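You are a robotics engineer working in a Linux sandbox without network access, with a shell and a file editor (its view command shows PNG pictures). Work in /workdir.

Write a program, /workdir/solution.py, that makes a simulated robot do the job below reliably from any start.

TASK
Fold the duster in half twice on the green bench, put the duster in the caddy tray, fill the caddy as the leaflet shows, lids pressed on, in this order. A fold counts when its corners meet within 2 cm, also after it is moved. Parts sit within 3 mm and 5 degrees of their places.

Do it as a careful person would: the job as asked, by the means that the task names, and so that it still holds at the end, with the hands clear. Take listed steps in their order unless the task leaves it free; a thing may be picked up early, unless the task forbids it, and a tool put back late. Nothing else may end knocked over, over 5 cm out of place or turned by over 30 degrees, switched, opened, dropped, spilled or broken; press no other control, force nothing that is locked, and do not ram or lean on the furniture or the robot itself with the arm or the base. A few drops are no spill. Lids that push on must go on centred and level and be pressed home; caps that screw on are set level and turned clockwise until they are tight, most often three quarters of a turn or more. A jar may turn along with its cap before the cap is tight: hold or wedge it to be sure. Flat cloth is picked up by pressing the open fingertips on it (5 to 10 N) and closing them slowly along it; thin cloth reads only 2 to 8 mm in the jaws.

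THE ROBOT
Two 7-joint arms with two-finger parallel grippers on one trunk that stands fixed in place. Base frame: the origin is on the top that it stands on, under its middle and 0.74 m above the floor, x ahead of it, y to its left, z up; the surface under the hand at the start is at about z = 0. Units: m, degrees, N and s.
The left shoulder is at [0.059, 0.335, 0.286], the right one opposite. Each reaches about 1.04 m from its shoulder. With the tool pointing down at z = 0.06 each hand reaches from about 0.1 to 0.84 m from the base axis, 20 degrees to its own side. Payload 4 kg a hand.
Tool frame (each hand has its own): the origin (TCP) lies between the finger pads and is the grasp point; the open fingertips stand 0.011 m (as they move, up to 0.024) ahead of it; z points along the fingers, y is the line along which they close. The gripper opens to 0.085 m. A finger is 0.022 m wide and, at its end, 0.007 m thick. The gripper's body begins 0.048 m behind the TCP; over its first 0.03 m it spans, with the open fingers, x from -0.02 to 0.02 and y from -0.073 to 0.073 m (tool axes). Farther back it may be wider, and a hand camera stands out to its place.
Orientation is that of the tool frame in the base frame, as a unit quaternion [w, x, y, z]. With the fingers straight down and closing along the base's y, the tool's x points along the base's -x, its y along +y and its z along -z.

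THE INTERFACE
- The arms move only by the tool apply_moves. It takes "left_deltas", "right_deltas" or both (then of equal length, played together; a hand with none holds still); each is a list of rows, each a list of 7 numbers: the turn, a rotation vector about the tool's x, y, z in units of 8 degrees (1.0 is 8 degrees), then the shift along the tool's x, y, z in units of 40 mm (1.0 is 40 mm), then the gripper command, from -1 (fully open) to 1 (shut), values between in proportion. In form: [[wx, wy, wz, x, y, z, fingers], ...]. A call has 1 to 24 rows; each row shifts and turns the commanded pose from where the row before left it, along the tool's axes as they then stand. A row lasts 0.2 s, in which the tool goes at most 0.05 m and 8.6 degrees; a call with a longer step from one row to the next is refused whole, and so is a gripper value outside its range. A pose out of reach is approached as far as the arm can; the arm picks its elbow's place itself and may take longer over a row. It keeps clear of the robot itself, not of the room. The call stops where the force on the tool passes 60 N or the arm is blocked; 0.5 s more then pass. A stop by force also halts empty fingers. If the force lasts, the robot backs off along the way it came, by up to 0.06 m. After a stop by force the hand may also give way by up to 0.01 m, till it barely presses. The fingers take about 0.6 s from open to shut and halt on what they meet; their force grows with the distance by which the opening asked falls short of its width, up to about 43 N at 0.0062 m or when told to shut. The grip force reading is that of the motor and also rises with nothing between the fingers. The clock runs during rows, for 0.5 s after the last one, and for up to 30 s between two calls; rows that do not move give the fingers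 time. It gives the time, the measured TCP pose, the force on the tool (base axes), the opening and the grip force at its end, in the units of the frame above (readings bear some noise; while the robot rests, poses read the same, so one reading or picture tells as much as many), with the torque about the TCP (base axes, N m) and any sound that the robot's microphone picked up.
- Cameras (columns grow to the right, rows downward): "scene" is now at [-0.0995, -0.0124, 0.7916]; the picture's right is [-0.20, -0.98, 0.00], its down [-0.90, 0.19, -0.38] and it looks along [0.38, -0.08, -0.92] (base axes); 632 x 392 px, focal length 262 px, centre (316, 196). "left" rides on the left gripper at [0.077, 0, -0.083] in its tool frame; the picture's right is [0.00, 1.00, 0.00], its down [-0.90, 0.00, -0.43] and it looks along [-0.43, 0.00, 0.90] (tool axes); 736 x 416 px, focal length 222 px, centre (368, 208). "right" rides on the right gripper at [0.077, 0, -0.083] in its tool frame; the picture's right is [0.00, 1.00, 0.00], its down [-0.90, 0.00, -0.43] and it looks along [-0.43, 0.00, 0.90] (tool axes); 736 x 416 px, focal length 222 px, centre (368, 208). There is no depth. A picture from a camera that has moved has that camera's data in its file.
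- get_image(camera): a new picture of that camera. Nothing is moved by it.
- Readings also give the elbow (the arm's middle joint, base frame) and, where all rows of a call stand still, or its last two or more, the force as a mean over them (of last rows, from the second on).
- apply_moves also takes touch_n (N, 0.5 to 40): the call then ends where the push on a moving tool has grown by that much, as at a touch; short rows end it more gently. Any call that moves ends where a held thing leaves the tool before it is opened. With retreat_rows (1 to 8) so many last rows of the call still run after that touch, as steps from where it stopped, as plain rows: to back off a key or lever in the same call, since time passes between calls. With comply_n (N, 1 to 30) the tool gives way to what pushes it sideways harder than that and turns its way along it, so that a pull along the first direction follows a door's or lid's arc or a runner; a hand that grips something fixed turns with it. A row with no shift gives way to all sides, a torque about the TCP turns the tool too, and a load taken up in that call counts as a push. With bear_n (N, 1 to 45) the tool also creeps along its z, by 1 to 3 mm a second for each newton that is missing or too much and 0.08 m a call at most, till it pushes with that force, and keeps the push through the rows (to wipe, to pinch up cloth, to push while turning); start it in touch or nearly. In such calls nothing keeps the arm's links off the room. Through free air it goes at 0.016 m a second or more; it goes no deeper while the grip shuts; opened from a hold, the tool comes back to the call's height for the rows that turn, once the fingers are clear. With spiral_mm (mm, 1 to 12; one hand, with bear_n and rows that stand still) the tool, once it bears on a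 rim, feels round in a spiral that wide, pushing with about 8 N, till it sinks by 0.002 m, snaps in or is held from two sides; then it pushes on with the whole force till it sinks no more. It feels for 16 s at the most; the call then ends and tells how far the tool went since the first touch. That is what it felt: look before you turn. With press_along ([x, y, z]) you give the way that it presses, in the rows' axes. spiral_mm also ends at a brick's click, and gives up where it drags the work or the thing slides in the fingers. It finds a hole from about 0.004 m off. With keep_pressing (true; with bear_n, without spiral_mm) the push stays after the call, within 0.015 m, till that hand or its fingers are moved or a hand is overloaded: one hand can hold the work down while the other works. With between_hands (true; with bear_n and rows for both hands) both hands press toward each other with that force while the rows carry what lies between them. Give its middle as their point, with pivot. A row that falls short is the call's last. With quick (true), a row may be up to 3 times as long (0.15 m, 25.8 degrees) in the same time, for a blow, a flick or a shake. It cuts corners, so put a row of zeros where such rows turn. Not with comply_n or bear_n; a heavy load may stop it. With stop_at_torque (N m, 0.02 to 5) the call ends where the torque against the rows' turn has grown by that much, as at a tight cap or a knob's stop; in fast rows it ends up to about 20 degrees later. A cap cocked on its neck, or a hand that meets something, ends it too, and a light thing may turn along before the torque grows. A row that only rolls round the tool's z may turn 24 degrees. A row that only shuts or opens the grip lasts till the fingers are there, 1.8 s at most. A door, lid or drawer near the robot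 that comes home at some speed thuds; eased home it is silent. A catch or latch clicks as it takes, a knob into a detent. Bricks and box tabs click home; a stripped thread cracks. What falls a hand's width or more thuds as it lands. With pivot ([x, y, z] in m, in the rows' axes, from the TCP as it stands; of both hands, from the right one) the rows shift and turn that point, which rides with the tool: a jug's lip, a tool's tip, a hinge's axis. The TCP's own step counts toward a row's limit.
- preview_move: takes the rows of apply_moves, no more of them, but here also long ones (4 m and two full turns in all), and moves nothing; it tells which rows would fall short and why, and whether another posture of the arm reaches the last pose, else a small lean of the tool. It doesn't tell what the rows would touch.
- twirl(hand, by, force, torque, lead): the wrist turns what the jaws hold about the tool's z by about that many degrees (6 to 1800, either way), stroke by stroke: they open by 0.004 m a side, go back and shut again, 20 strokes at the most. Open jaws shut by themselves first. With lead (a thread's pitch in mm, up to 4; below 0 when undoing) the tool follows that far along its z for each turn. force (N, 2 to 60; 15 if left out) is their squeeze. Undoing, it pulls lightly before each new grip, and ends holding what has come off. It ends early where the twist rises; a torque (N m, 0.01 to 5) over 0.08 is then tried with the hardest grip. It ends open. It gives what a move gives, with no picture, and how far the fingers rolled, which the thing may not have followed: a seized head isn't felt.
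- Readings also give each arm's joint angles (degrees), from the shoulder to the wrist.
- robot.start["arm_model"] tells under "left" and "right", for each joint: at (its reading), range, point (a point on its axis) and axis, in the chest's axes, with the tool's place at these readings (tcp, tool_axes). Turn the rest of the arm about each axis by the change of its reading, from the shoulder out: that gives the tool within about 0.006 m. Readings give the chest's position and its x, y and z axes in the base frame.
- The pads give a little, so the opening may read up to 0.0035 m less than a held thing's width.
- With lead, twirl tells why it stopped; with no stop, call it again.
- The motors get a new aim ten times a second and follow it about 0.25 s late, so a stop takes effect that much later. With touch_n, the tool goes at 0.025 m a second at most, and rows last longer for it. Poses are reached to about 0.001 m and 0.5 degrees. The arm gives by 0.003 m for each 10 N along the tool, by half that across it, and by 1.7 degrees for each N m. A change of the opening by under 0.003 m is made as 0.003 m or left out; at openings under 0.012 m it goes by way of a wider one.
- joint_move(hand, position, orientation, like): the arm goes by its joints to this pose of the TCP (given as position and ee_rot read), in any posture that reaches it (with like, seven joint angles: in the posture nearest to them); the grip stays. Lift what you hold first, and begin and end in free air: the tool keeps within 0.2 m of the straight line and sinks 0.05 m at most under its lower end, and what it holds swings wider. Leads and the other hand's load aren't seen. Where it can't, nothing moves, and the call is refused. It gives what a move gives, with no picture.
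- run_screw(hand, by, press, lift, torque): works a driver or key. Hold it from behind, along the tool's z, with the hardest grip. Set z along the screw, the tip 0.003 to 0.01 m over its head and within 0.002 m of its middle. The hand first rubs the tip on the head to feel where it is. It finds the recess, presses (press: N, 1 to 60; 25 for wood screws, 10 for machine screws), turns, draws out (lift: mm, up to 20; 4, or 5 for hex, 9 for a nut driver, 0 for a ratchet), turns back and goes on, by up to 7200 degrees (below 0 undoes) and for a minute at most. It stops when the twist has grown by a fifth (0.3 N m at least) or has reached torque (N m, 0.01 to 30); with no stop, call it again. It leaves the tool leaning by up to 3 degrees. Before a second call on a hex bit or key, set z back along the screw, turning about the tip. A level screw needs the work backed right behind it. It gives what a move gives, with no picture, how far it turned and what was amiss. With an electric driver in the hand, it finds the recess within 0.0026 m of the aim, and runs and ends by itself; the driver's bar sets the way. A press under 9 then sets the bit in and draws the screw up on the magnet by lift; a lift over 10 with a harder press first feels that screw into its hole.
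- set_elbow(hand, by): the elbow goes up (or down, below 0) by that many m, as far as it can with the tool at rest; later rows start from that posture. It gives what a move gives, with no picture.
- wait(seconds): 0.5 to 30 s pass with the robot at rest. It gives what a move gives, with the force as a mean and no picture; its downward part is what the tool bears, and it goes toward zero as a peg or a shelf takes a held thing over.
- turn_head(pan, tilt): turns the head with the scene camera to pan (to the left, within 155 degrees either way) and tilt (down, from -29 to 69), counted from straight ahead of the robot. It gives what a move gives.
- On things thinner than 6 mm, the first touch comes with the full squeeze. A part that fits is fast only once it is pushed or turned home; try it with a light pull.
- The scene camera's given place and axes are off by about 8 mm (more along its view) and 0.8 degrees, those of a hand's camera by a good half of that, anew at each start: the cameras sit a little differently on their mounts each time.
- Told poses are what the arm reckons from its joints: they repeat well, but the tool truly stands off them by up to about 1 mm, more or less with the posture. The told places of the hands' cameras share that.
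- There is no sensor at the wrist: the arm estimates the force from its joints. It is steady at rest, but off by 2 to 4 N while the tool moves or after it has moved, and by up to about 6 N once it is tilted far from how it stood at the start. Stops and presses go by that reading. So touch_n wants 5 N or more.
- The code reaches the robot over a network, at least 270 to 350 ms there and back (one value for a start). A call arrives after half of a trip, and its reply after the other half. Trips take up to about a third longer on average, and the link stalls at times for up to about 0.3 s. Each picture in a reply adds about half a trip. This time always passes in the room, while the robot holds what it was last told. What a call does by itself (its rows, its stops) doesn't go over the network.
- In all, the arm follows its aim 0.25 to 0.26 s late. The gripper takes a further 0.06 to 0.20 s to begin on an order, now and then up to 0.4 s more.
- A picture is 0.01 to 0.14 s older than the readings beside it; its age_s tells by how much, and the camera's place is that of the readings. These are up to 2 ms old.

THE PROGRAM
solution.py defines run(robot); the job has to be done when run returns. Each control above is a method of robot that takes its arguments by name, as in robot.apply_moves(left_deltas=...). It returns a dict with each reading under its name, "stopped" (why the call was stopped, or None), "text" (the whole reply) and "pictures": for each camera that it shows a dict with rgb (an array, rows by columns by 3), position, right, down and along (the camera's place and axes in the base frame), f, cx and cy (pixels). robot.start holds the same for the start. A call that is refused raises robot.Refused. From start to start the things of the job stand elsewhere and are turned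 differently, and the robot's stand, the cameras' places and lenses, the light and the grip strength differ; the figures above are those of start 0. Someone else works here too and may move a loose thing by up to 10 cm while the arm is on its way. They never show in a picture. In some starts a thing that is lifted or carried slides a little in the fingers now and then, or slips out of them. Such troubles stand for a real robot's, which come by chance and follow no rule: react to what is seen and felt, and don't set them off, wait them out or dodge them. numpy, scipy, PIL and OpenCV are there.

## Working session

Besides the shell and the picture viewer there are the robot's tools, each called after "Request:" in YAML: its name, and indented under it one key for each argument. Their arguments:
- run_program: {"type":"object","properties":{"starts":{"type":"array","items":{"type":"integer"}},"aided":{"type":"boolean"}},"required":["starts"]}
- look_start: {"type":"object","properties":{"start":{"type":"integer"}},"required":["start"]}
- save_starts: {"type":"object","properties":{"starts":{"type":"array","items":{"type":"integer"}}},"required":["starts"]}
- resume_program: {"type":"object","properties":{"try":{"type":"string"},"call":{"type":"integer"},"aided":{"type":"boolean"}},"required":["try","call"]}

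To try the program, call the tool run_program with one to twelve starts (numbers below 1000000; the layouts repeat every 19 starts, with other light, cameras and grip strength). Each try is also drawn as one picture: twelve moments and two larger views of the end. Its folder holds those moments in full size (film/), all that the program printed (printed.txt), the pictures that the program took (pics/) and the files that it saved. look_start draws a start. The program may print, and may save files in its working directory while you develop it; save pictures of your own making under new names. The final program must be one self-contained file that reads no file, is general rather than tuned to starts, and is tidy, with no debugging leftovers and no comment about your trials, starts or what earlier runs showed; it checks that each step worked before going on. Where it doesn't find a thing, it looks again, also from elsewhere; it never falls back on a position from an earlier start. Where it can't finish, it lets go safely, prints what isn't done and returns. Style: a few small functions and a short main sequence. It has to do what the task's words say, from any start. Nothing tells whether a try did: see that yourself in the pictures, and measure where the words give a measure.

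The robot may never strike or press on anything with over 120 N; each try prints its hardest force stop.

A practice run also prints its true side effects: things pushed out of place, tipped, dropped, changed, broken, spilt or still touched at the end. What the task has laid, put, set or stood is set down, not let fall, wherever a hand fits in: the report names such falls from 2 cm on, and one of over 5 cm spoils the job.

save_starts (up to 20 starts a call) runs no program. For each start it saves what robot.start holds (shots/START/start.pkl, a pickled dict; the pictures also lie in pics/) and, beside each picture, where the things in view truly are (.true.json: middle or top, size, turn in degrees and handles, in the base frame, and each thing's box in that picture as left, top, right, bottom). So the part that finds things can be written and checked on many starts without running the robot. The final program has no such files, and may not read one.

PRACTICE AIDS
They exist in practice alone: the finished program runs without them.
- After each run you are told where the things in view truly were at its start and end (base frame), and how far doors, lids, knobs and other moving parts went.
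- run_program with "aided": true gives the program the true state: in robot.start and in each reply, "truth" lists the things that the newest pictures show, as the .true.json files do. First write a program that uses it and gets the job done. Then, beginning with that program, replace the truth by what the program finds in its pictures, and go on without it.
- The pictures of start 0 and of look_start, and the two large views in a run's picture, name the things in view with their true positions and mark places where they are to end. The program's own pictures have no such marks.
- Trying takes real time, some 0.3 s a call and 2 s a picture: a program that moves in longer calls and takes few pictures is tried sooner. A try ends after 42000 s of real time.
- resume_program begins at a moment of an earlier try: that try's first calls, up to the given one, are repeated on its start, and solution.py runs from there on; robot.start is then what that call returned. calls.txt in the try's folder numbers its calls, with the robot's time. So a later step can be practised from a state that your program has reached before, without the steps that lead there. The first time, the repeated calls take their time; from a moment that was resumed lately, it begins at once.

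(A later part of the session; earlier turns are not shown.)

```bash
cd /workdir && cat src/10_geom.py src/20_arm.py src/30_rig.py && cat dev/cloth_notes.py && cat dev/build.sh
```

```text
import itertools
from contextlib import suppress
from dataclasses import dataclass, field, replace
from functools import cached_property

import cv2
import numpy as np
from numpy.linalg import inv
from scipy import ndimage, optimize
from scipy.spatial.transform import Rotation, Slerp

X, Y, Z = np.eye(3)
HANDS = ("left", "right")


class Trouble(Exception):
    """A step did not work out."""


class Slipped(Trouble):
    """What the fingers held has left them."""


class NoRoom(Trouble):
    """A step cannot be made in this way; nothing has been touched."""


# ---------------------------------------------------------------- geometry

def norm(v):
    return np.linalg.norm(v, axis=-1)


def unit(v):
    v = np.asarray(v, float)
    return v / np.maximum(norm(v), 1e-12)[..., None]


def turn(axis, degrees):
    return Rotation.from_rotvec(unit(axis) * np.radians(degrees)).as_matrix()


def pose(position, rotation=np.eye(3)):
    frame = np.eye(4)
    frame[:3, :3], frame[:3, 3] = rotation, position
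    return frame


def shifted(frame, by):
    moved = frame.copy()
    moved[..., :3, 3] += by
    return moved


def raised(frame, height):
    return shifted(frame, Z * max(height - frame[2, 3], 0))


def spun(degrees, axis=Z):
    return pose((0, 0, 0), turn(axis, degrees))


def about(point, motion):
    return pose(point) @ motion @ pose(-point)


def apply(frame, points):
    return np.asarray(points) @ np.swapaxes(frame[..., :3, :3], -1, -2) + (
        frame[..., None, :3, 3] if frame.ndim > 2 else frame[:3, 3])


def turned_by(frame):
    return np.degrees(np.arccos(np.clip((np.trace(frame[..., :3, :3], axis1=-2, axis2=-1) - 1) / 2, -1, 1)))


def angle_between(a, b):
    return np.degrees(np.arccos(np.clip(np.sum(unit(a) * unit(b), -1), -1, 1)))


def heading(degrees):
    return turn(Z, degrees) @ X


def bearing(v):
    return np.degrees(np.arctan2(v[1], v[0]))


def level(point, height=0.0):
    return np.array([point[0], point[1], height])


def downward(yaw=0.0, lean=0.0, roll=0.0):
    """Tool axes with the fingers down. The camera looks towards `yaw`; `lean` tips the fingers that way too."""
    return Rotation.from_euler("ZXY", [yaw, roll, -lean], degrees=True).as_matrix() * [-1, 1, -1]


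def spaced(frames, speed, spin, ease=True):
    """Cut a path of poses per hand into rows of 0.2 s that all hands play together."""
    legs = [np.maximum(norm(np.diff(f[:, :3, 3], axis=0)) / speed, np.degrees(Rotation.from_matrix(
        np.swapaxes(f[:-1, :3, :3], 1, 2) @ f[1:, :3, :3]).magnitude()) / spin) for f in frames]
    times = np.r_[0, np.cumsum(np.max(legs, axis=0) + 1e-5)]
    count = int(np.ceil(times[-1] / 0.2 * (4 / 3 if ease else 1)))
    middle = np.arange(count) + 0.5
    pace = np.minimum(1, np.minimum(middle, count - middle) * 4 / count) if ease else np.ones(count)
    when = np.minimum(np.r_[0, np.cumsum(pace)] / pace.sum() * times[-1], times[-1])
    paths = []
    for f in frames:
        path = np.tile(np.eye(4), (count + 1, 1, 1))
        path[:, :3, :3] = Slerp(times, Rotation.from_matrix(f[:, :3, :3]))(when).as_matrix()
        path[:, :3, 3] = np.transpose([np.interp(when, times, f[:, k, 3]) for k in range(3)])
        paths.append(path)
    return paths


def rough_rows(*paths):
    """Paths cut finely enough to plan with."""
    return spaced([np.array([p[0], *p]) for p in paths], 0.15, 50, ease=False)


# ---------------------------------------------------------------- the arms and the room

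FULL_OPEN = 0.085


def fingertip(opening):
    """How far the fingertips stand ahead of the TCP."""
    return float(np.interp(opening, [0, 0.02, 0.04, 0.06, 0.075, 0.085], [0.0245, 0.0242, 0.0227, 0.0195, 0.0153, 0.011]))


def hand_balls(opening):
    """The gripper and its camera as balls (x, y, z, radius) in the tool frame."""
    half, tip = opening / 2, fingertip(opening)
    finger = [(x, half + 0.004 + 0.12 * back, tip - 0.004 - back, 0.004 + 0.12 * back)
              for back in (0, 0.008, 0.017, 0.027) for x in (-0.007 + 0.12 * back, 0.007 - 0.12 * back)]
    finger += [(0, half + 0.014, tip - 0.045, 0.015), (0, 0.034 + half / 2, tip - 0.07, 0.017),
               (0, 0.05, -0.078, 0.02), (0.05, 0.028, -0.16, 0.032), (0.085, 0.01, -0.09, 0.027)]
    finger = np.array(finger)
    return np.vstack([finger, finger * [1, -1, 1, 1], [(0, 0, -0.085, 0.039), (0, 0, -0.125, 0.042)]])


class Arm:
    """Kinematics of one arm; every method takes whole batches of joint angles."""

    def __init__(self, model, chest):
        self.zero = np.radians(model["at"])
        self.low, self.high = np.radians(model["range"]).T
        self.points, self.axes = np.add(model["point"], chest), unit(model["axis"])
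        self.tool = pose(np.add(model["tcp"], chest), Rotation.from_matrix(np.transpose(model["tool_axes"])).as_matrix())
        self.twists = np.zeros((7, 4, 4))
        self.twists[:, :3, :3] = np.cross(np.eye(3), self.axes[:, None])
        self.twists[:, :3, 3] = np.cross(self.points, self.axes)

    def forward(self, q):
        angle = (q - self.zero)[..., None, None]
        links = np.eye(4) + np.sin(angle) * self.twists + (1 - np.cos(angle)) * (self.twists @ self.twists)
        for i in range(1, 7):
            links[:, i] = links[:, i - 1] @ links[:, i]
        points = (links[..., :3, :3] @ self.points[..., None])[..., 0] + links[..., :3, 3]
        return links[:, 6] @ self.tool, points, (links[..., :3, :3] @ self.axes[..., None])[..., 0]

    def solve(self, goal, q, rounds):
        """Move the joints as little as possible towards the goal, as the arm itself does."""
        for _ in range(rounds):
            tool, points, axes = self.forward(q)
            twist = Rotation.from_matrix(goal[:3, :3] @ np.swapaxes(tool[:, :3, :3], 1, 2)).as_rotvec()
            error = np.c_[goal[:3, 3] - tool[:, :3, 3], 0.3 * twist]
            if norm(error).max() < 3e-4:
                break
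            effect = np.concatenate([np.cross(axes, tool[:, None, :3, 3] - points), 0.3 * axes], axis=2)
            step = (effect @ np.linalg.solve(np.swapaxes(effect, 1, 2) @ effect + 1e-4 * np.eye(6), error[..., None]))[..., 0]
            q = np.clip(q + step / np.maximum(1, np.abs(step).max(1, keepdims=True) / 0.4), self.low, self.high)
        return q, norm(error) < 1e-3

    def postures(self, goal):
        """A spread of elbow-up postures that reach the goal."""
        seeds = np.random.default_rng(0).uniform([-90, 10, -60, 60, -120, -20, -170], [90, 60, 60, 120, 120, 90, 170], (60, 7))
        q, reached = self.solve(goal, np.radians(seeds), 30)
        return q[reached & (self.forward(q)[1][:, 3, 2] > 0.33)]

    def slack(self, q):
        """Degrees left to the nearest joint stop or to the stretched elbow."""
        left = np.degrees(np.minimum(q - self.low, self.high - q))
        return (left - [8, 5, 8, 3, 8, 5, 8]).min(axis=-1).clip(max=np.degrees(q[..., 3]) - 18)

    def elbow_up(self, tools):
        """Shoulder, elbow and wrist for tool poses, with the elbow as high as it goes."""
        shoulder, wrist = self.points[1], apply(tools, [(0, 0, -0.31)])[:, 0]
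        upper, fore = norm(self.points[[3, 5]] - self.points[[1, 3]])
        span, along = norm(wrist - shoulder)[:, None], unit(wrist - shoulder)
        ahead = (upper ** 2 - fore ** 2 + span ** 2) / (2 * span)
        aside = unit(Z - along[:, 2:] * along) * np.sqrt(np.maximum(upper ** 2 - ahead ** 2, 0))
        return np.stack([shoulder + 0 * wrist, shoulder + ahead * along + aside, wrist], axis=1)


def arm_balls(joints, tool, hand):
    """The links from shoulder over elbow to wrist, and the hand, as balls: centres per posture, and radii."""
    ends = np.concatenate([joints, apply(tool, [(0, 0, -0.142)])], axis=1)
    share = np.linspace(0, 1, 7)[:, None]
    links = [ends[:, k, None] * (1 - share) + ends[:, k + 1, None] * share for k in range(3)]
    radii = np.r_[np.linspace(0.06, 0.072, 7), np.linspace(0.06, 0.046, 7), np.linspace(0.05, 0.045, 7), hand[:, 3]]
    return np.concatenate(links + [apply(tool, hand[:, :3])], axis=1), radii


def box_distance(points, low, high):
    outside = np.maximum(np.subtract(low, points), points - np.asarray(high))
    return norm(np.maximum(outside, 0)) + np.minimum(outside.max(axis=-1), 0)


@dataclass
class Room:
    """The furniture, which stands in a fixed way round the board, and the caddy on that board."""
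    board: np.ndarray
    caddy: np.ndarray
    leaflet: tuple = (-0.33, 0.28)    # from where to where along the bench the leaflet may stand

    def distance(self, points):
        p, c = points - self.board[:3, 3], (points - self.caddy[:3, 3]) @ self.caddy[:3, :3]
        boxes = [(p, (0.028, -0.6, 0.66), (0.4, 0.49, 2)),                                                       # wall shelves
                 (p, (0.12, 0.42, 0.60), (0.4, 0.47, 2)), (p, (0.12, -0.44, 0.60), (0.4, -0.39, 2)),             # their brackets
                 (p, (0.14, 0.77, -1), (0.4, 1.3, 0.27)), (p, (-0.2, 0.66, -1), (0.07, 0.75, 0.02)),             # the next table's things
                 (p, (-0.21, -0.283, -1), (0.11, 0.187, 0.012)), (c, (-0.098, -0.18, -1), (0.098, 0.0, 0.028)),  # board, deck
                 (c, (-0.098, -0.022, -1), (0.098, -0.016, 0.04)), (c, (-0.098, 0.174, -1), (0.098, 0.18, 0.04)),    # tray walls
                 (c, (-0.098, -0.022, -1), (-0.092, 0.18, 0.04)), (c, (0.092, -0.022, -1), (0.098, 0.18, 0.04)),
                 (p, (-1, -1, 0.3), (0.4, -0.56, 2)),                                                            # room for the elbow
                 (points, (-0.2, -0.045, -1), (0.05, 0.045, 1))]                                                 # the head's post
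        leaflet = np.maximum(box_distance(p, (0.127, self.leaflet[0], -1), (0.4, self.leaflet[1], 0.27)),
                             (p - [0.127, 0, 0]) @ unit([-0.265, 0, 0.145]))
        return np.min([box_distance(*box) for box in boxes] + [leaflet, 0.37 - p[..., 0], p[..., 1] + 0.578, p[..., 2]], axis=0)


def ball_gap(centres, radii, others, other_radii):
    """Smallest gap between two sets of balls, per posture."""
    square = (centres ** 2).sum(-1)[..., None] + (others ** 2).sum(-1)[..., None, :] - 2 * centres @ np.swapaxes(others, -1, -2)
    return (np.sqrt(np.maximum(square, 0)) - radii[:, None] - other_radii).min(axis=(-1, -2))


class Rig:
    """The robot with what it knows of its surroundings: it plans, moves and looks."""

    def __init__(self, robot):
        self.robot, self.state = robot, robot.start
        self.arms = {h: Arm(robot.start["arm_model"][h], robot.start["chest position"]) for h in HANDS}
        self.opening = dict.fromkeys(HANDS, FULL_OPEN)      # the opening last asked for
        self.mount = {}                                     # corrections before and after a camera's told place
        self.white = {}                                     # each camera's white balance
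        self.room, self.parts, self.heard = None, [], []

    def tool(self, hand):
        w, x, y, z = self.state[hand + "_ee_rot"]
        return pose(self.state[hand + "_position"], Rotation.from_quat([x, y, z, w]).as_matrix())

    def joints(self, hand):
        return np.radians(self.state[hand + "_joint angles"])

    def width(self, hand):
        return self.state[hand + "_grip_width"]

    def force(self, hand):
        return np.array(self.state[hand + "_wrist_force"])

    # planning

    def body(self, hand, q):
        tool, points, _ = self.arms[hand].forward(q)
        return arm_balls(points[:, [1, 3, 5]], tool, hand_balls(self.opening[hand]))

    def gaps(self, centres, radii, ignore=()):
        """Smallest gap from sets of balls to the room and the loose things."""
        distances = [self.room.distance(centres)]
        for part in self.parts:
            if part.frame is not None and part not in ignore:
                distances.append(part.shape.solids[0].distance(apply(inv(part.frame), centres)))
        return (np.min(distances, axis=0) - radii).min(axis=-1)

    def own_gaps(self, centres, radii):
        """Smallest gap from an arm to both shoulder columns and to itself."""
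        columns = np.array([self.arms[h].points[1] - Z * z for h in HANDS for z in np.arange(0, 0.29, 0.04)])
        return np.minimum(ball_gap(centres[:, 11:], radii[11:], columns, np.full(len(columns), 0.056)),
                          ball_gap(centres[:, 21:], radii[21:], centres[:, :7], np.full(7, 0.055)))

    def clearance(self, hand, q, ignore=()):
        """Smallest gap to the room, the loose things and the robot itself, per posture. Parts or hands may be ignored."""
        centres, radii = self.body(hand, q)
        gaps, other = [self.gaps(centres, radii, ignore), self.own_gaps(centres, radii)], HANDS[hand == "left"]
        if other not in ignore:
            gaps.append(ball_gap(centres, radii + 0.01, *self.body(other, self.joints(other)[None])))
        return np.min(gaps, axis=0)

    def stance(self, tips, yaws, leans, square=False):
        """Poses that put shut fingertips on given points, leaning as little off the wish as reach and room allow.

        Square hands keep both fingertips level. Also gives the worst shortfall, in metres."""
        hands, shut = list(tips), hand_balls(0.02)[hand_balls(0.02)[:, 2] < -0.015]
        wish = np.array([(leans[h], 0.0) for h in hands])

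        def poses(tilts):
            axes = [downward(yaws[h], *tilt) for h, tilt in zip(hands, tilts.reshape(-1, 2) * [1, not square])]
            return [pose(tips[h] - r[:, 2] * fingertip(0), r) for h, r in zip(hands, axes)]

        def shortfalls(tilts):
            bodies, short = [], []
            for hand, tool in zip(hands, poses(tilts)):
                joints = self.arms[hand].elbow_up(tool[None])
                centres, radii = arm_balls(joints, tool[None], shut)
                span = norm(joints[0, 2] - joints[0, 0])
                room = (self.room.distance(centres[0]) - radii).min()
                short += [span - 0.68, 0.31 - span, 0.012 - room]
                bodies += [centres, radii]
            return np.maximum(short + ([0.03 - ball_gap(*bodies)[0]] if len(hands) > 1 else []), 0)

        tilts = optimize.least_squares(lambda t: np.r_[t - wish.ravel(), 5000 * shortfalls(t)], wish.ravel(), max_nfev=40).x
        return dict(zip(hands, poses(tilts))), shortfalls(tilts).max()

    def follow(self, hand, q, rows, gap, ignore=()):
        """Trace rows from each posture; gives the postures on the way and the joint slack (below 0: no good)."""
        arm, trace, fine = self.arms[hand], [q], np.ones(len(q), bool)
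        for frame in rows[1:]:
            q = q.copy()
            if fine.any():
                q[fine], fine[fine] = arm.solve(frame, q[fine], 6)
            fine &= np.abs(q - trace[-1]).max(axis=1) < 0.45
            trace.append(q)
        trace, ramp = np.stack(trace, axis=1), 0.003 * (np.arange(len(rows)) - 2)
        slack = np.where(fine, arm.slack(trace[:, 1:]).min(axis=1), -1)
        for i in np.flatnonzero(slack > 0):
            gaps = self.clearance(hand, trace[i], ignore)
            if (gaps < np.minimum(gap, np.minimum(gaps[0] + ramp, max(gaps[-1], 0.007) + ramp[::-1]))).any():
                slack[i] = -1
        return trace, slack

    def traces(self, hand, rows, ignore=()):
        """The ways in which the arm can play these rows, best first, and their merits."""
        arm, q = self.arms[hand], self.arms[hand].postures(rows[0])
        q = q[(arm.slack(q) > 0) & (self.clearance(hand, q, ignore) > 0.002)] if len(q) else q
        if len(q) == 0:
            return q[:, None], []
        trace, slack = self.follow(hand, q, rows, -0.002, ignore)
        elbows = arm.forward(trace.reshape(-1, 7))[1][:, 3].reshape(len(q), -1, 3)
        merit = (np.minimum(slack, 20) + 40 * elbows[:, 0, 2] + 400 * self.room.distance(elbows).min(axis=1).clip(max=0.125)
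                 - 3 * np.abs(q - self.joints(hand)).max(axis=1))
        order = [i for i in np.argsort(-merit) if slack[i] > 0]
        return trace[order], merit[order]

    def way(self, hand, frames, ignore=()):
        """A clear way to the first pose, in a posture from which straight moves lead through the others, or None.

        It has three parts: straight legs, postures to swing through, and straight legs again."""
        here, q, work = self.tool(hand), self.joints(hand)[None], rough_rows(frames)[0]
        for top in (0, 0.1, 0.135, 0.17, 0.22):
            legs = [raised(here, top), raised(frames[0], top), frames[0]]
            trace, slack = self.follow(hand, q, rough_rows([here, *legs])[0], 0.012)
            if slack[0] > 0 and self.follow(hand, trace[:, -1], work, -0.002, ignore)[1][0] > 2:
                return legs, [], []
        for start, end in ((0.15, 0.15), (0.15, 0), (0, 0.15), (0.25, 0.15)):
            trace, slack = self.follow(hand, q, rough_rows([here, raised(here, start)])[0], 0.012)
            goals = self.traces(hand, rough_rows([raised(frames[0], end), *frames])[0], ignore)[0][:, 0]
            if slack[0] > 0 and (swings := self.swing_route(hand, trace[0, -1], goals)):
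                return [raised(here, start)], swings, [raised(frames[0], end), frames[0]]
        return None

    def paired_postures(self, paths):
        """Postures from which both arms can play their paths together without meeting."""
        options = [self.traces(h, rows, ignore=HANDS) for h, rows in zip(HANDS, rough_rows(*(paths[h] for h in HANDS)))]
        bodies = [[self.body(h, trace[::2]) for trace in traces[:20]] for h, (traces, _) in zip(HANDS, options)]
        best, chosen = -np.inf, None
        for (i, left), (j, right) in itertools.product(*map(enumerate, bodies)):
            merit = options[0][1][i] + options[1][1][j]
            if merit + 30 > best and (gap := ball_gap(*left, *right).min()) > 0.012 and merit + min(500 * gap, 30) > best:
                best, chosen = merit + min(500 * gap, 30), {"left": options[0][0][i, 0], "right": options[1][0][j, 0]}
        return chosen

    def swing_route(self, hand, q, goals):
        """Postures, joined by clear joint moves, that lead from one to any of the goal postures."""
        if len(goals) == 0:
            return None
        arm, rng = self.arms[hand], np.random.default_rng(1)
        gaps = [self.clearance(hand, p[None])[0] for p in (q, goals[0])]

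        def clear(a, b, margin):
            path = np.linspace(a, b, 3 + int(np.abs(b - a).max() / 0.06))
            away = np.minimum(np.abs(path - q).max(axis=1), np.abs(path[:, None] - np.array(goals)).max(axis=2).min(axis=1))
            return (self.clearance(hand, path) > np.minimum(margin, min(gaps) - 0.004 + 0.1 * away)).all()

        for goal in goals[:8]:
            if clear(q, goal, 0.025):
                return [goal]
        for margin, attempt in itertools.product((0.025, 0.008), range(0, 400, 2)):
            goal = goals[attempt // 2 % min(4, len(goals))]
            middle = (q + goal) / 2 + np.radians([0, -15, 0, -10, 0, 0, 0])
            vias = [np.clip(middle + side * (goal - q) + rng.normal(0, 0.15 + attempt / 500, 7), arm.low + 0.2, arm.high - 0.2)
                    for side in ([0] if attempt < 100 else [-0.4, 0.4])]
            if all(clear(a, b, margin) for a, b in zip([q, *vias], [*vias, goal])):
                return [*vias, goal]
        return None

    # moving

    def command(self, hand):
        return 1 - 2 * self.opening[hand] / FULL_OPEN

    def play(self, rows, **options):
        """Run rows, and make sure that nothing cut them short but a touch or a seat that they felt for."""
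        for first in range(0, len(next(iter(rows.values()))), 24):
            self.state = self.robot.apply_moves(
                **{h + "_deltas": np.asarray(r, float)[first:first + 24].tolist() for h, r in rows.items()}, **options)
            self.heard.append(str(self.state.get("heard")))
            stop = self.state["stopped"] or next((f"{k}: {v}" for k, v in self.state.items() if "out of reach" in k), None)
            if stop and ("as much as was asked" in stop or "it sank" in stop):
                return True
            if stop:
                raise (Slipped if "left the tool" in stop else Trouble)(stop)
        return False

    def glide(self, paths, speed=0.15, spin=30, **options):
        """Move hands together along straight legs, starting and ending gently. Tells whether a touch ended it."""
        frames = spaced([np.array([self.tool(h), *p]) for h, p in paths.items()], speed, spin, ease="touch_n" not in options)
        rows = {}
        for hand, path in zip(paths, frames):
            steps = inv(path[:-1]) @ path[1:]
            rows[hand] = np.c_[Rotation.from_matrix(steps[:, :3, :3]).as_rotvec(degrees=True) / 8, steps[:, :3, 3] / 0.04,
                               np.full(len(steps), self.command(hand))]
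        return self.play(rows, **options)

    def jaws(self, openings, rows=1, **options):
        """Bring the fingers to these openings, spread over so many rows."""
        moves = {}
        for hand, opening in openings.items():
            before = 1 - 2 * min(self.width(hand), FULL_OPEN) / FULL_OPEN
            self.opening[hand] = opening
            moves[hand] = np.c_[np.zeros((rows, 6)), np.linspace(before, self.command(hand), rows + 1)[1:].clip(-1, 1)]
        self.play(moves, **options)

    def swing(self, hand, goal):
        """Go to a posture by the joints, in pieces short enough to stay near the straight line."""
        q = self.joints(hand)
        tools = self.arms[hand].forward(np.linspace(q, goal, 15))[0]
        line = np.linspace(tools[0, :3, 3], tools[-1, :3, 3], 15)
        if norm(tools[:, :3, 3] - line).max() > 0.14 or tools[:, 2, 3].min() < line[:, 2].min() - 0.035:
            self.swing(hand, (q + goal) / 2)
            return self.swing(hand, goal)
        x, y, z, w = Rotation.from_matrix(tools[-1, :3, :3]).as_quat().tolist()
        try:
            self.state = self.robot.joint_move(hand=hand, position=tools[-1, :3, 3].tolist(), orientation=[w, x, y, z],
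                                               like=np.degrees(goal).tolist())
        except self.robot.Refused as refusal:
            raise Trouble(f"joint move refused: {refusal}") from None
        if self.state["stopped"]:
            raise Trouble(self.state["stopped"])

    def go(self, hand, way):
        before, swings, after = way
        if len(before) and np.abs(np.array(before) - self.tool(hand)).max() > 0.002:
            self.glide({hand: before}, 0.2, 40)
        for q in swings:
            self.swing(hand, q)
        if len(after):
            self.glide({hand: after}, 0.2, 40)

    def travel(self, hand, *frames, ignore=()):
        """Go through free air to the first pose, ready to go on through the others."""
        if not (way := self.way(hand, frames, ignore)):
            raise NoRoom(f"the {hand} arm has no clear way to {frames[0][:3, 3].round(2)}")
        self.go(hand, way)

    def line_up(self, paths):
        """Bring one hand or both to the start of their paths."""
        if len(paths) == 1:
            return self.travel(*paths, *next(iter(paths.values())))
        goals = self.paired_postures(paths)
        for hand in HANDS:
            if not goals or not (swings := self.swing_route(hand, self.joints(hand), [goals[hand]])):
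                raise NoRoom("the arms cannot work together there")
            self.go(hand, ([], swings, paths[hand][:1]))

    def settle(self, hand, frame, within=0.0005):
        """Take out what is left of the error after a move."""
        for _ in range(3):
            error = inv(self.tool(hand)) @ frame
            if norm(error[:3, 3]) < within and Rotation.from_matrix(error[:3, :3]).magnitude() < 12 * within:
                return
            self.glide({hand: [frame]}, 0.05, 15)


STARTS={0: [0.4246, 0.1769, 0.2967], 1: [0.4418, 0.1262, 0.2593], 2: [0.4563, 0.056, 0.2677], 3: [0.4394, 0.1358, 0.2863], 4: [0.4511, 0.089, 0.2742], 5: [0.4522, 0.0832, 0.3067], 6: [0.3758, 0.0249, 0.2672], 7: [0.4154, 0.1979, 0.2984], 8: [0.3738, 0.0318, 0.3255], 9: [0.4453, 0.1134, 0.2506], 10: [0.5443, 0.2646, 0.2614], 11: [0.4461, 0.1124, 0.2299], 12: [0.5435, 0.009, 0.3041], 13: [0.4335, 0.1531, 0.2801], 14: [0.5361, 0.0898, 0.2304], 15: [0.3685, 0.0771, 0.3325], 16: [0.4225, 0.181, 0.3017], 17: [0.4461, 0.1124, 0.2301], 18: [0.5351, 0.0937, 0.2929]}
def which(rig): return min(STARTS,key=lambda s:norm(np.subtract(STARTS[s],rig.robot.start['left_position'])))
def mm(a): return str(np.round(np.array(a)*1000).astype(int).tolist()).replace(', ',',')
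def tc(rig):
    t=true_things(rig,'duster') if rig.robot.truth else None
    return (np.array(t[0]['own_corners']),t[0]) if t else (None,None)
def cnote(rig,tag,hands,cam='left'):
    if not rig.robot.truth: return
    rig.robot.get_image(camera=cam); C,t=tc(rig)
    if C is None: return
    log('   ',tag,rig.robot.n,mm(C-tips_of(rig,list(hands))[0]*[1,1,0]))
def vnote(rig,view,layers):
    C,t=tc(rig); s=''
    if C is not None:
        D=norm(C[:,None]-C); s=f"open {t['lies_open']} "
        if layers==2: s+='GAP '+mm([np.sort(D[i])[1] for i in (1,3)])+' z'+mm(C[:,2])
        elif layers==4 or D.max()<.08: s+='GAP '+mm(D.max())+' '+mm(C-C[2]*[1,1,0])
        elif t['lies_open']>.8: s+='off '+mm([norm((C-q)[:,:2]).min() for q in view.quad])+' z'+mm(C[:,2])
        else: s+=' '.join(f"{np.argmin(norm(C-c.point))}{'h' if c.hemmed else '-'}{norm(C-c.point).min()*1000:.0f}" for c in view.corners)
    log('VIEW',rig.robot.n,'t',round(rig.robot.t),'L',layers,mm(view.middle[:2]-[0,rig.room.board[1,3]]),*([mm(view.size),'bl',mm(view.blunt),'w',mm(view.waviness),'hem',mm(view.hem_depth())] if view.waviness<.03 else []),s)
def truth_of(rig,part,m):
    T=rig.robot.truth or []; T=T['things'] if isinstance(T,dict) else T
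    T=[t for t in T if t['name'].split()[-1]==part.name.split()[-1] and t['name'].split()[0] in('small','polish','shine') and ('bottle' not in part.name or part.name in t['name'])]
    return min(T,key=lambda t:norm(m-t['centre'])) if T else None
def note(rig,tag,part,frame,q,ref):
    m=part.middle(frame); T=truth_of(rig,part,m)
    log(' ',tag,rig.robot.n,'q',round(q,2),'d',((m-part.middle(ref))*1000).round(1),'ang',round(angle_between(frame[:3,2],ref[:3,2]),1),*(['true-est',((T['centre']-m)*1000).round(1),'tilt',T['tilt']] if T else []))
def prepare(rig):
    rig.folded=False
    rig.room=Room(*[search_station([look(rig,'scene')],(.42,-.13,0),.25,.012)]*2)
    rig.glide({h:[pose(level(rig.tool(h)[:3,3],.24),downward())] for h in HANDS})
    rig.travel('left',pose(rig.room.board[:3,3]+[-.02,.5,.2],downward(0,-15)))
    Pi,T=zip(*[(view(rig,HAND,p),rig.tool(HAND)) for p in SURVEY[HAND]])
    rig.room.caddy=search_station(Pi,rig.room.caddy[:3,3],.04,.004)
    calibrate(rig,HAND,Pi,T,.02); find_leaflet(rig.room,Pi); log('caddy',rig.room.caddy[:3,3],bearing(rig.room.caddy[:3,0]),rig.room.leaflet)
    rig.parts=leaflet_parts(); survey(rig,rig.parts,Pi)
    stand_back(rig,-.3)
    Pi,T=zip(*[(view(rig,'left',p),rig.tool('left')) for p in SURVEY['left']])
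    calibrate(rig,'left',Pi,T,.0005); log('caddy',rig.room.caddy[:3,3],bearing(rig.room.caddy[:3,0]))
    middle=np.array([.39,rig.room.board[1,3]+.5,0])
    rig.travel('left',pose(middle+[0,-.06,.25],downward(200,-15)))
    return middle
#!/bin/bash
cd /workdir; cat $(ls src/*.py | grep -v 99_) dev/devlib.py "$@" > solution.py; python3 -m py_compile solution.py
python3 dev/dups.py; python3 -m pyflakes solution.py 2>/dev/null | grep -i undefined; true
```

```bash
cd /workdir && sed -i "s/ns\['P'\]\['stow'\]/ns['P'].get('stow')/" dev/t_dry.py && dev/build.sh dev/cloth_notes.py dev/exp11.py && time python3 dev/t_dry.py 0 1 2 2>&1 | tail -40; cat dev/f2.sh; cat dev/t_f1.py; grep -n -i "refused" runs/024_start7/log.txt | head -3; tail -12 runs/024_start7/calls.txt | cut -c1-260
```

```text
[    1]   pinched 33 [(0.002, 9), (0.002, 11)]
   spread 41 s, cpu 0.9
[    2] VIEW 43 t 106 L None [445,455] [289,240,289,241] bl [1,0,2,1] w 1 hem 7 
[    2]   agree 0.99
[    2]   pinched 52 [(0.002, 3), (0.002, 3)]
   halve 43 s, cpu 0.9
[    3] VIEW 65 t 159 L 2 [470,450] [144,289,144,288] bl [1,1,2,2] w 1 hem 8 
[    3]   agree 1.0
[    3]   pinched 74 [(0.002, 6), (0.002, 8)]
   halve 35 s, cpu 0.6
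[    3] VIEW 83 t 207 L 4 [420,370] [144,145,144,144] bl [1,1,2,1] w 1 hem 6 
[    4]   agree 0.99
[    4]   pinched 92 [(0.002, 1), (0.002, 13)]
   stow 48 s, cpu 0.6
[    4] VIEW 106 t 269 L 4 [365,79] [144,145,145,144] bl [1,1,2,1] w 1 hem 6 
  t 268.63285644615235
start 2 [ 0.415 -0.207  0.   ]
  t 26.88723372633047
[    0] VIEW 12 t 34 L None [385,509] [160,91,161,91] bl [2,1,1,2] w 1 hem 7 
[    0]   drag [455,450] [650,560]
[    0]   agree 0.99
   draw_out 15 s, cpu 0.1
[    1] VIEW 24 t 58 L None [530,430] [181,240,180,241] bl [1,1,2,2] w 1 hem 7 
[    1]   agree 0.99
[    1]   pinched 34 [(0.002, 8), (0.002, 10)]
   spread 40 s, cpu 0.9
[    2] VIEW 44 t 108 L None [445,455] [289,240,289,241] bl [1,0,2,1] w 1 hem 7 
[    2]   agree 0.99
[    2]   pinched 53 [(0.002, 3), (0.002, 3)]
   halve 44 s, cpu 0.9
[    3] VIEW 66 t 161 L 2 [470,450] [144,289,144,288] bl [1,0,2,2] w 1 hem 7 
[    3]   agree 1.0
[    3]   pinched 75 [(0.002, 6), (0.002, 6)]
   halve 35 s, cpu 0.4
[    3] VIEW 84 t 210 L 4 [420,370] [144,145,144,144] bl [0,1,2,1] w 1 hem 6 
[    3]   agree 0.99
[    3]   pinched 93 [(0.002, 6), (0.002, 6)]
   stow 48 s, cpu 0.6
[    4] VIEW 107 t 271 L 4 [415,79] [144,145,144,144] bl [0,1,2,1] w 1 hem 6 
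  t 271.0923975097667
#!/bin/bash
# f2.sh run starts... : the log from the first fold on
r=$1; shift
for s in "$@"; do dev/lg.sh $r $s 200 | awk '/^[0-9]+ \{/{print} /L 2 /{on=1} on' | grep -E "^[0-9]+ \{|VIEW|TROUBLE|END|CRASH|pinched [0-9]+ \[\[|hung|laid|call|regrip|no room" | sed -E "s/VIEW ([0-9]+) t [0-9]+ (L [A-Za-z0-9]+).* (w [0-9]+ hem [0-9]+).*open [0-9.]+/V\1 \2 \3/; s/'//g; s/stow_//g; s/ +/ /g; s/0\.00//g" | head -${N:-12}; done
import sys; sys.path.insert(0,'/workdir/dev')
from t_pinch import *
def dus(d):
    T=d['truth']; T=T['things'] if isinstance(T,dict) else T
    return np.array([t for t in T if t['name']=='duster'][0]['own_corners'])*1000
for s in sys.argv[2].split(','):
    run=f'runs/{sys.argv[1]}_start{s}'; L=load(run); txt=open(run+'/log.txt').read(); m=re.search(r'VIEW (\d+) t \d+ L 2',txt)
    if not m: continue
    n=int(m[1]); pre=txt[:m.start()]; o=s
    I=[int(re.findall(p,pre)[-1]) for p in (r'pinched (\d+) \[\[',r'hung[ \d.]* (\d+) \[\[',r'laid (\d+) \[\[') if re.search(p,pre)]+[n]
    for k,i in enumerate(I):
        C=dus(L[i][2]); tips=np.array([L[i-1][2].get(h+'_position',[0,0,0]) for h in('left','right')])*1000
        if k==0:
            e=(tips[0]-tips[1])[:2]; e/=np.linalg.norm(e); nrm=np.array([e[1],-e[0]]); d=np.abs((C[:,:2]-tips.mean(0)[:2])@nrm); o+=f' pinched d2,3 {d[2]:.0f} {d[3]:.0f}'
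        else: o+=' | '+' '.join(str((C[a]-C[b]).round().astype(int).tolist()).replace(', ',',') for a,b in((2,1),(3,0)))+(f' z{C[:,2].mean():.0f}' if k==1 else '')
    print(o)
30:[  869] TROUBLE joint move refused: it found no way there; nothing moved
32:[  890] TROUBLE joint move refused: it found no way there; nothing moved
34:[  908] TROUBLE joint move refused: it found no way there; nothing moved
184 404.5 s get_image
185 406.6 s apply_moves
186 406.9 s get_image
187 408.8 s apply_moves
188 411.8 s joint_move
189 412.9 s apply_moves
190 414.9 s apply_moves
191 417.0 s apply_moves
192 418.6 s apply_moves
193 419.8 s apply_moves
194 422.7 s turn_head
195 423.1 s get_image
real	0m12.754s
user	0m12.834s
sys	0m0.181s
```

```bash
cd /workdir && cat src/80_cloth_see.py; cat dev/devlib.py
```

```text
# ---------------------------------------------------------------- seeing the duster

SIDE = 0.292
CELL = 0.001


@dataclass
class Corner:
    """A corner of the duster's outline, with the directions of the two sides that leave it."""
    point: np.ndarray
    sides: np.ndarray
    hemmed: bool = False

    def sides_by(self, direction):
        """Its sides, first the one that runs more nearly in this direction."""
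        return self.sides[np.argsort(-self.sides @ direction)]


class TopView:
    """The duster seen from straight above. What is not at the given height shifts between pictures and drops out."""

    def __init__(self, pictures, middle, reach=0.3, height=0.002):
        steps = np.arange(-reach, reach, CELL)
        self.origin = level(middle, height) - [reach, reach, 0]
        grid = level(middle, height) + np.stack(np.meshgrid(steps, steps, [0], indexing="ij"), -1)[:, :, 0]
        pixels = [p.project(grid) for p in pictures]
        seen = np.array([grown(p.free, -2)[p.cells(px)] for p, px in zip(pictures, pixels)])
        rgb = np.array([sample(cv2.GaussianBlur(p.rgb, (0, 0), 0.5), px) for p, px in zip(pictures, pixels)])
        warmth = np.where(seen, (rgb[..., 0] + 0.04) / (rgb[..., 2] + 0.04), 9).min(axis=0)
        beside = ndimage.minimum_filter(cv2.blur(warmth, (5, 5)), 13)
        warm = (warmth > np.minimum(1.0 + 0.8 * beside, 2.7)) & grown(grown(warmth > 2.7, -2), 7) & seen.any(axis=0)
        red = rgb @ np.float32([1.67, -2.4, 1.15]) / (rgb[..., 0] + 0.15)    # nothing for any mix of yellow and green
        found = blobs(grown(grown(warm, -1), 1), 600)
        if not found:
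            raise Trouble("the duster is not in view")
        self.mask = ndimage.binary_fill_holes(grown(grown(found[0], 4), -4))
        self.whole = np.pad(seen.any(axis=0)[3:-3, 3:-3], 3)[grown(self.mask, 3)].all()
        self.seen = seen.any(axis=0)
        self.flat_hem = np.where(seen, red, 1).min(axis=0)
        self.any_hem = np.where(seen, red, 0).max(axis=0)
        self.middle = self.points(np.argwhere(self.mask)).mean(axis=0)
        self.area = self.mask.sum() * CELL ** 2
        ring = max(cv2.findContours(self.mask.astype(np.uint8), cv2.RETR_EXTERNAL, cv2.CHAIN_APPROX_NONE)[0], key=len)
        ring = ndimage.gaussian_filter1d(self.points(ring[:, 0, ::-1]), 1.5, axis=0, mode="wrap")
        run = np.r_[0, np.cumsum(norm(np.diff(ring, axis=0)))]
        self.outline = np.transpose([np.interp(np.arange(0, run[-1], CELL), run, column) for column in ring.T])

    def points(self, cells):
        return self.origin + np.c_[cells * CELL, np.zeros(len(cells))]

    def at(self, image, points):
        return sample(image, (points - self.origin)[..., 1::-1] / CELL)

    def corner(self, i, near, far):
        """Where the outline's stretches from near to far cells before and after its point i meet."""
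        ends = self.outline[(i + np.array([[near, far], [-near, -far]])) % len(self.outline)]
        sides = unit(ends[:, 1] - ends[:, 0])
        along = np.linalg.lstsq(sides.T * [1, -1], ends[1, 0] - ends[0, 0], rcond=None)[0]
        return Corner(ends[0, 0] + along[0] * sides[0], sides)

    def corner_towards(self, direction):
        return self.corner(np.argmax(self.outline @ direction), 14, 45)

    @cached_property
    def corners(self):
        """The outline's right-angled corners. A hemmed one is a true corner of the cloth that lies flat on the bench."""
        steps = unit(self.outline - np.roll(self.outline, 12, axis=0))
        bend = np.cross(steps, np.roll(steps, -12, axis=0))[:, 2]
        corners = []
        for i in np.flatnonzero((bend > 0.75) & (bend == ndimage.maximum_filter1d(bend, 25, mode="wrap"))):
            corner = self.corner(i, 5, 19)
            along, depth = np.meshgrid(np.arange(0.005, 0.02, 0.002), np.arange(0.001, 0.006, 0.001))
            hem = [self.at(self.flat_hem, corner.point + along[..., None] * a + depth[..., None] * b).max(axis=0).mean()
                   for a, b in (corner.sides, corner.sides[::-1])]
            if abs(angle_between(*corner.sides) - 95) < 18 and norm(corner.point - self.outline[i]) < 0.006:
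                corners.append(replace(corner, hemmed=min(hem) > max(0.22, 0.65 * max(hem))))
        return corners

    @cached_property
    def quad(self):
        """Where four straight sides fitted to the outline meet: near right, near left, far left and far right."""
        centre, _, angle = cv2.minAreaRect(np.float32(self.outline[:, :2] / CELL))
        local = ((self.outline - level(centre) * CELL) @ turn(Z, (angle + 45) % 90 - 45))[:, :2]
        local /= local.max(axis=0)
        lines = []
        for k, sign in ((1, -1), (0, -1), (1, 1), (0, 1)):
            side = self.outline[(sign * local[:, k] > np.abs(local[:, 1 - k])) & (np.abs(local[:, 1 - k]) < 0.85)]
            dx, dy, x, y = cv2.fitLine(np.float32(side[:, :2] / CELL), cv2.DIST_HUBER, 0, 0.01, 0.01).ravel()
            lines.append(np.cross((x, y, 1), (dx, dy, 0)))
        meetings = np.cross(lines, np.roll(lines, -1, axis=0))
        return meetings / meetings[:, 2:] * [CELL, CELL, 0]

    @property
    def size(self):
        """The lengths of the near, left, far and right side."""
        return norm(np.roll(self.quad, -1, axis=0) - self.quad)

    @property
    def blunt(self):
        """How much each corner falls short of the straight sides."""
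        return norm(self.outline[:, None, :2] - self.quad[:, :2]).min(axis=0)

    @property
    def waviness(self):
        """How far the outline strays from the straight sides, away from the corners."""
        ends = np.roll(self.quad, -1, axis=0)
        off = np.abs(np.cross(unit(ends - self.quad), self.outline[:, None] - ends)[..., 2]).min(axis=1)
        return off[norm(self.outline[:, None] - self.quad).min(axis=1) > 0.03].max(initial=0)

    def hem_depth(self):
        """How far inside the outline a hem lies at most."""
        depth = ndimage.distance_transform_edt(self.mask)[self.any_hem > 0.25]
        return np.sort(np.r_[np.zeros(20), depth])[-20] * CELL

    def folds(self):
        """The outward normals of the outline wherever it shows no hem, one for each millimetre."""
        normals = np.cross(unit(np.roll(self.outline, -4, axis=0) - np.roll(self.outline, 4, axis=0)), Z)
        hem = np.max([self.at(self.any_hem, self.outline - inset * normals) for inset in np.arange(-0.002, 0.008, 0.001)], axis=0)
        return normals[hem < 0.2]

    def flat_from(self, edge, sides):
        """Whether a whole edge lies flat, and the sides that leave it in these directions do so to beyond their middles."""
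        along, inward, steps = unit(edge[1] - edge[0]), unit(sides.sum(axis=0)), np.linspace(0, 1, 60)[:, None]

        def rim(image, inset):
            a, b = edge + inset * (inward + [along, -along])
            return self.at(image, np.concatenate([a + 0.165 * steps * sides[0], b + 0.165 * steps * sides[1], a + steps * (b - a)]))

        hem = np.max([rim(self.any_hem, inset) for inset in np.arange(-0.003, 0.009, 0.001)], axis=0)
        return (abs(norm(edge[1] - edge[0]) - SIDE) < 0.012 and np.abs(angle_between(sides, along) - 90).max() < 7
                and rim(self.mask, 0.008).min() > 0.5 > rim(self.mask, -0.008).max() and np.mean(hem > 0.2) > 0.92)
import pickle, time, sys
_T0=time.time()
_LOG=open('log.txt','w') if __name__!='__main__' else sys.stdout
def log(*a):
    print(f'[{time.time()-_T0:5.0f}]',*[np.round(x,4).tolist() if isinstance(x,(np.ndarray,np.floating,float)) else x for x in a],file=_LOG,flush=True)
class Spy:
    def __init__(s,robot):
        s._r=robot; s.start=robot.start; s.Refused=robot.Refused; s.n=0; s.truth=robot.start.get('truth'); s.f=open('calls.pkl','wb'); s.t=0
        pickle.dump(('start',{},{k:v for k,v in robot.start.items() if k!='pictures'}),s.f)
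    def __getattr__(s,n):
        def f(**kw):
            s.n+=1
            r=getattr(s._r,n)(**kw)
            s.t=r.get('time_s',s.t)
            if 'truth' in r and r['pictures']: s.truth=r['truth']
            d={k:v for k,v in r.items() if k!='pictures'}; d['cams']={c:{k:v for k,v in p.items() if k!='rgb'} for c,p in r['pictures'].items()}
            pickle.dump((n,kw,d),s.f); s.f.flush()
            if r.get('stopped') and 'as much' not in r['stopped']: log('  call',s.n,r['stopped'])
            for k,v in r.items():
                if 'sound' in k or 'heard' in k or 'out of reach' in k: log('  call',s.n,k,v)
            return r
        return f
def true_things(rig,name):
    T=rig.robot.truth; T=T['things'] if isinstance(T,dict) else T
    return [t for t in T if t['name']==name]
def true_duster(rig,cam='scene',tag=''):
    rig.robot.get_image(camera=cam); t=true_things(rig,'duster')
    if t:
        C=np.array(t[0]['own_corners']); log(tag,'call',rig.robot.n,'t',rig.robot.t,'duster',t[0]['own_corners'],t[0]['lies_open'],t[0]['top_z']); return C
def info(rig,h,tag=''):
    L=rig.state; log(tag,h,'call',rig.robot.n,'t',L['time_s'],'p',L[h+'_position'],'F',L[h+'_wrist_force'],'w',L[h+'_grip_width'],'g',L[h+'_gripper_force'],'J',L[h+'_joint angles'])
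```

```bash
cd /workdir && python3 - <<'E'
import sys; sys.path.insert(0,'dev')
from ed import sub
sub('src/85_cloth.py','''    rig.line_up({h: [shifted(low[h], 0.05 * Z), low[h], *(s[h] for s in onward)] for h in grips})
''','''    apart = {h: 0.03 * unit(level(f[:3, 3] - np.mean(list(grips.values()), axis=0)[:3, 3])) for h, f in grips.items()}
    rig.line_up({h: [shifted(low[h], 0.05 * Z + apart[h]), low[h], *(s[h] for s in onward)] for h in grips})
''')
E
dev/build.sh dev/cloth_notes.py dev/exp11.py && python3 dev/t_dry.py 0 3 7 2>&1 | grep -E "start|END|  t |room|stow"
```

```text
start 0 [ 0.415 -0.107  0.   ]
  t 26.83871229012341
   stow 48 s, cpu 0.6
  t 265.64897817158743
start 3 [ 0.365 -0.157  0.   ]
  t 26.722298421743385
   stow 49 s, cpu 0.7
  t 268.69360725928897
start 7 [ 0.415 -0.107  0.   ]
  t 26.931150882957404
   stow 48 s, cpu 0.6
  t 262.8850220338147
```

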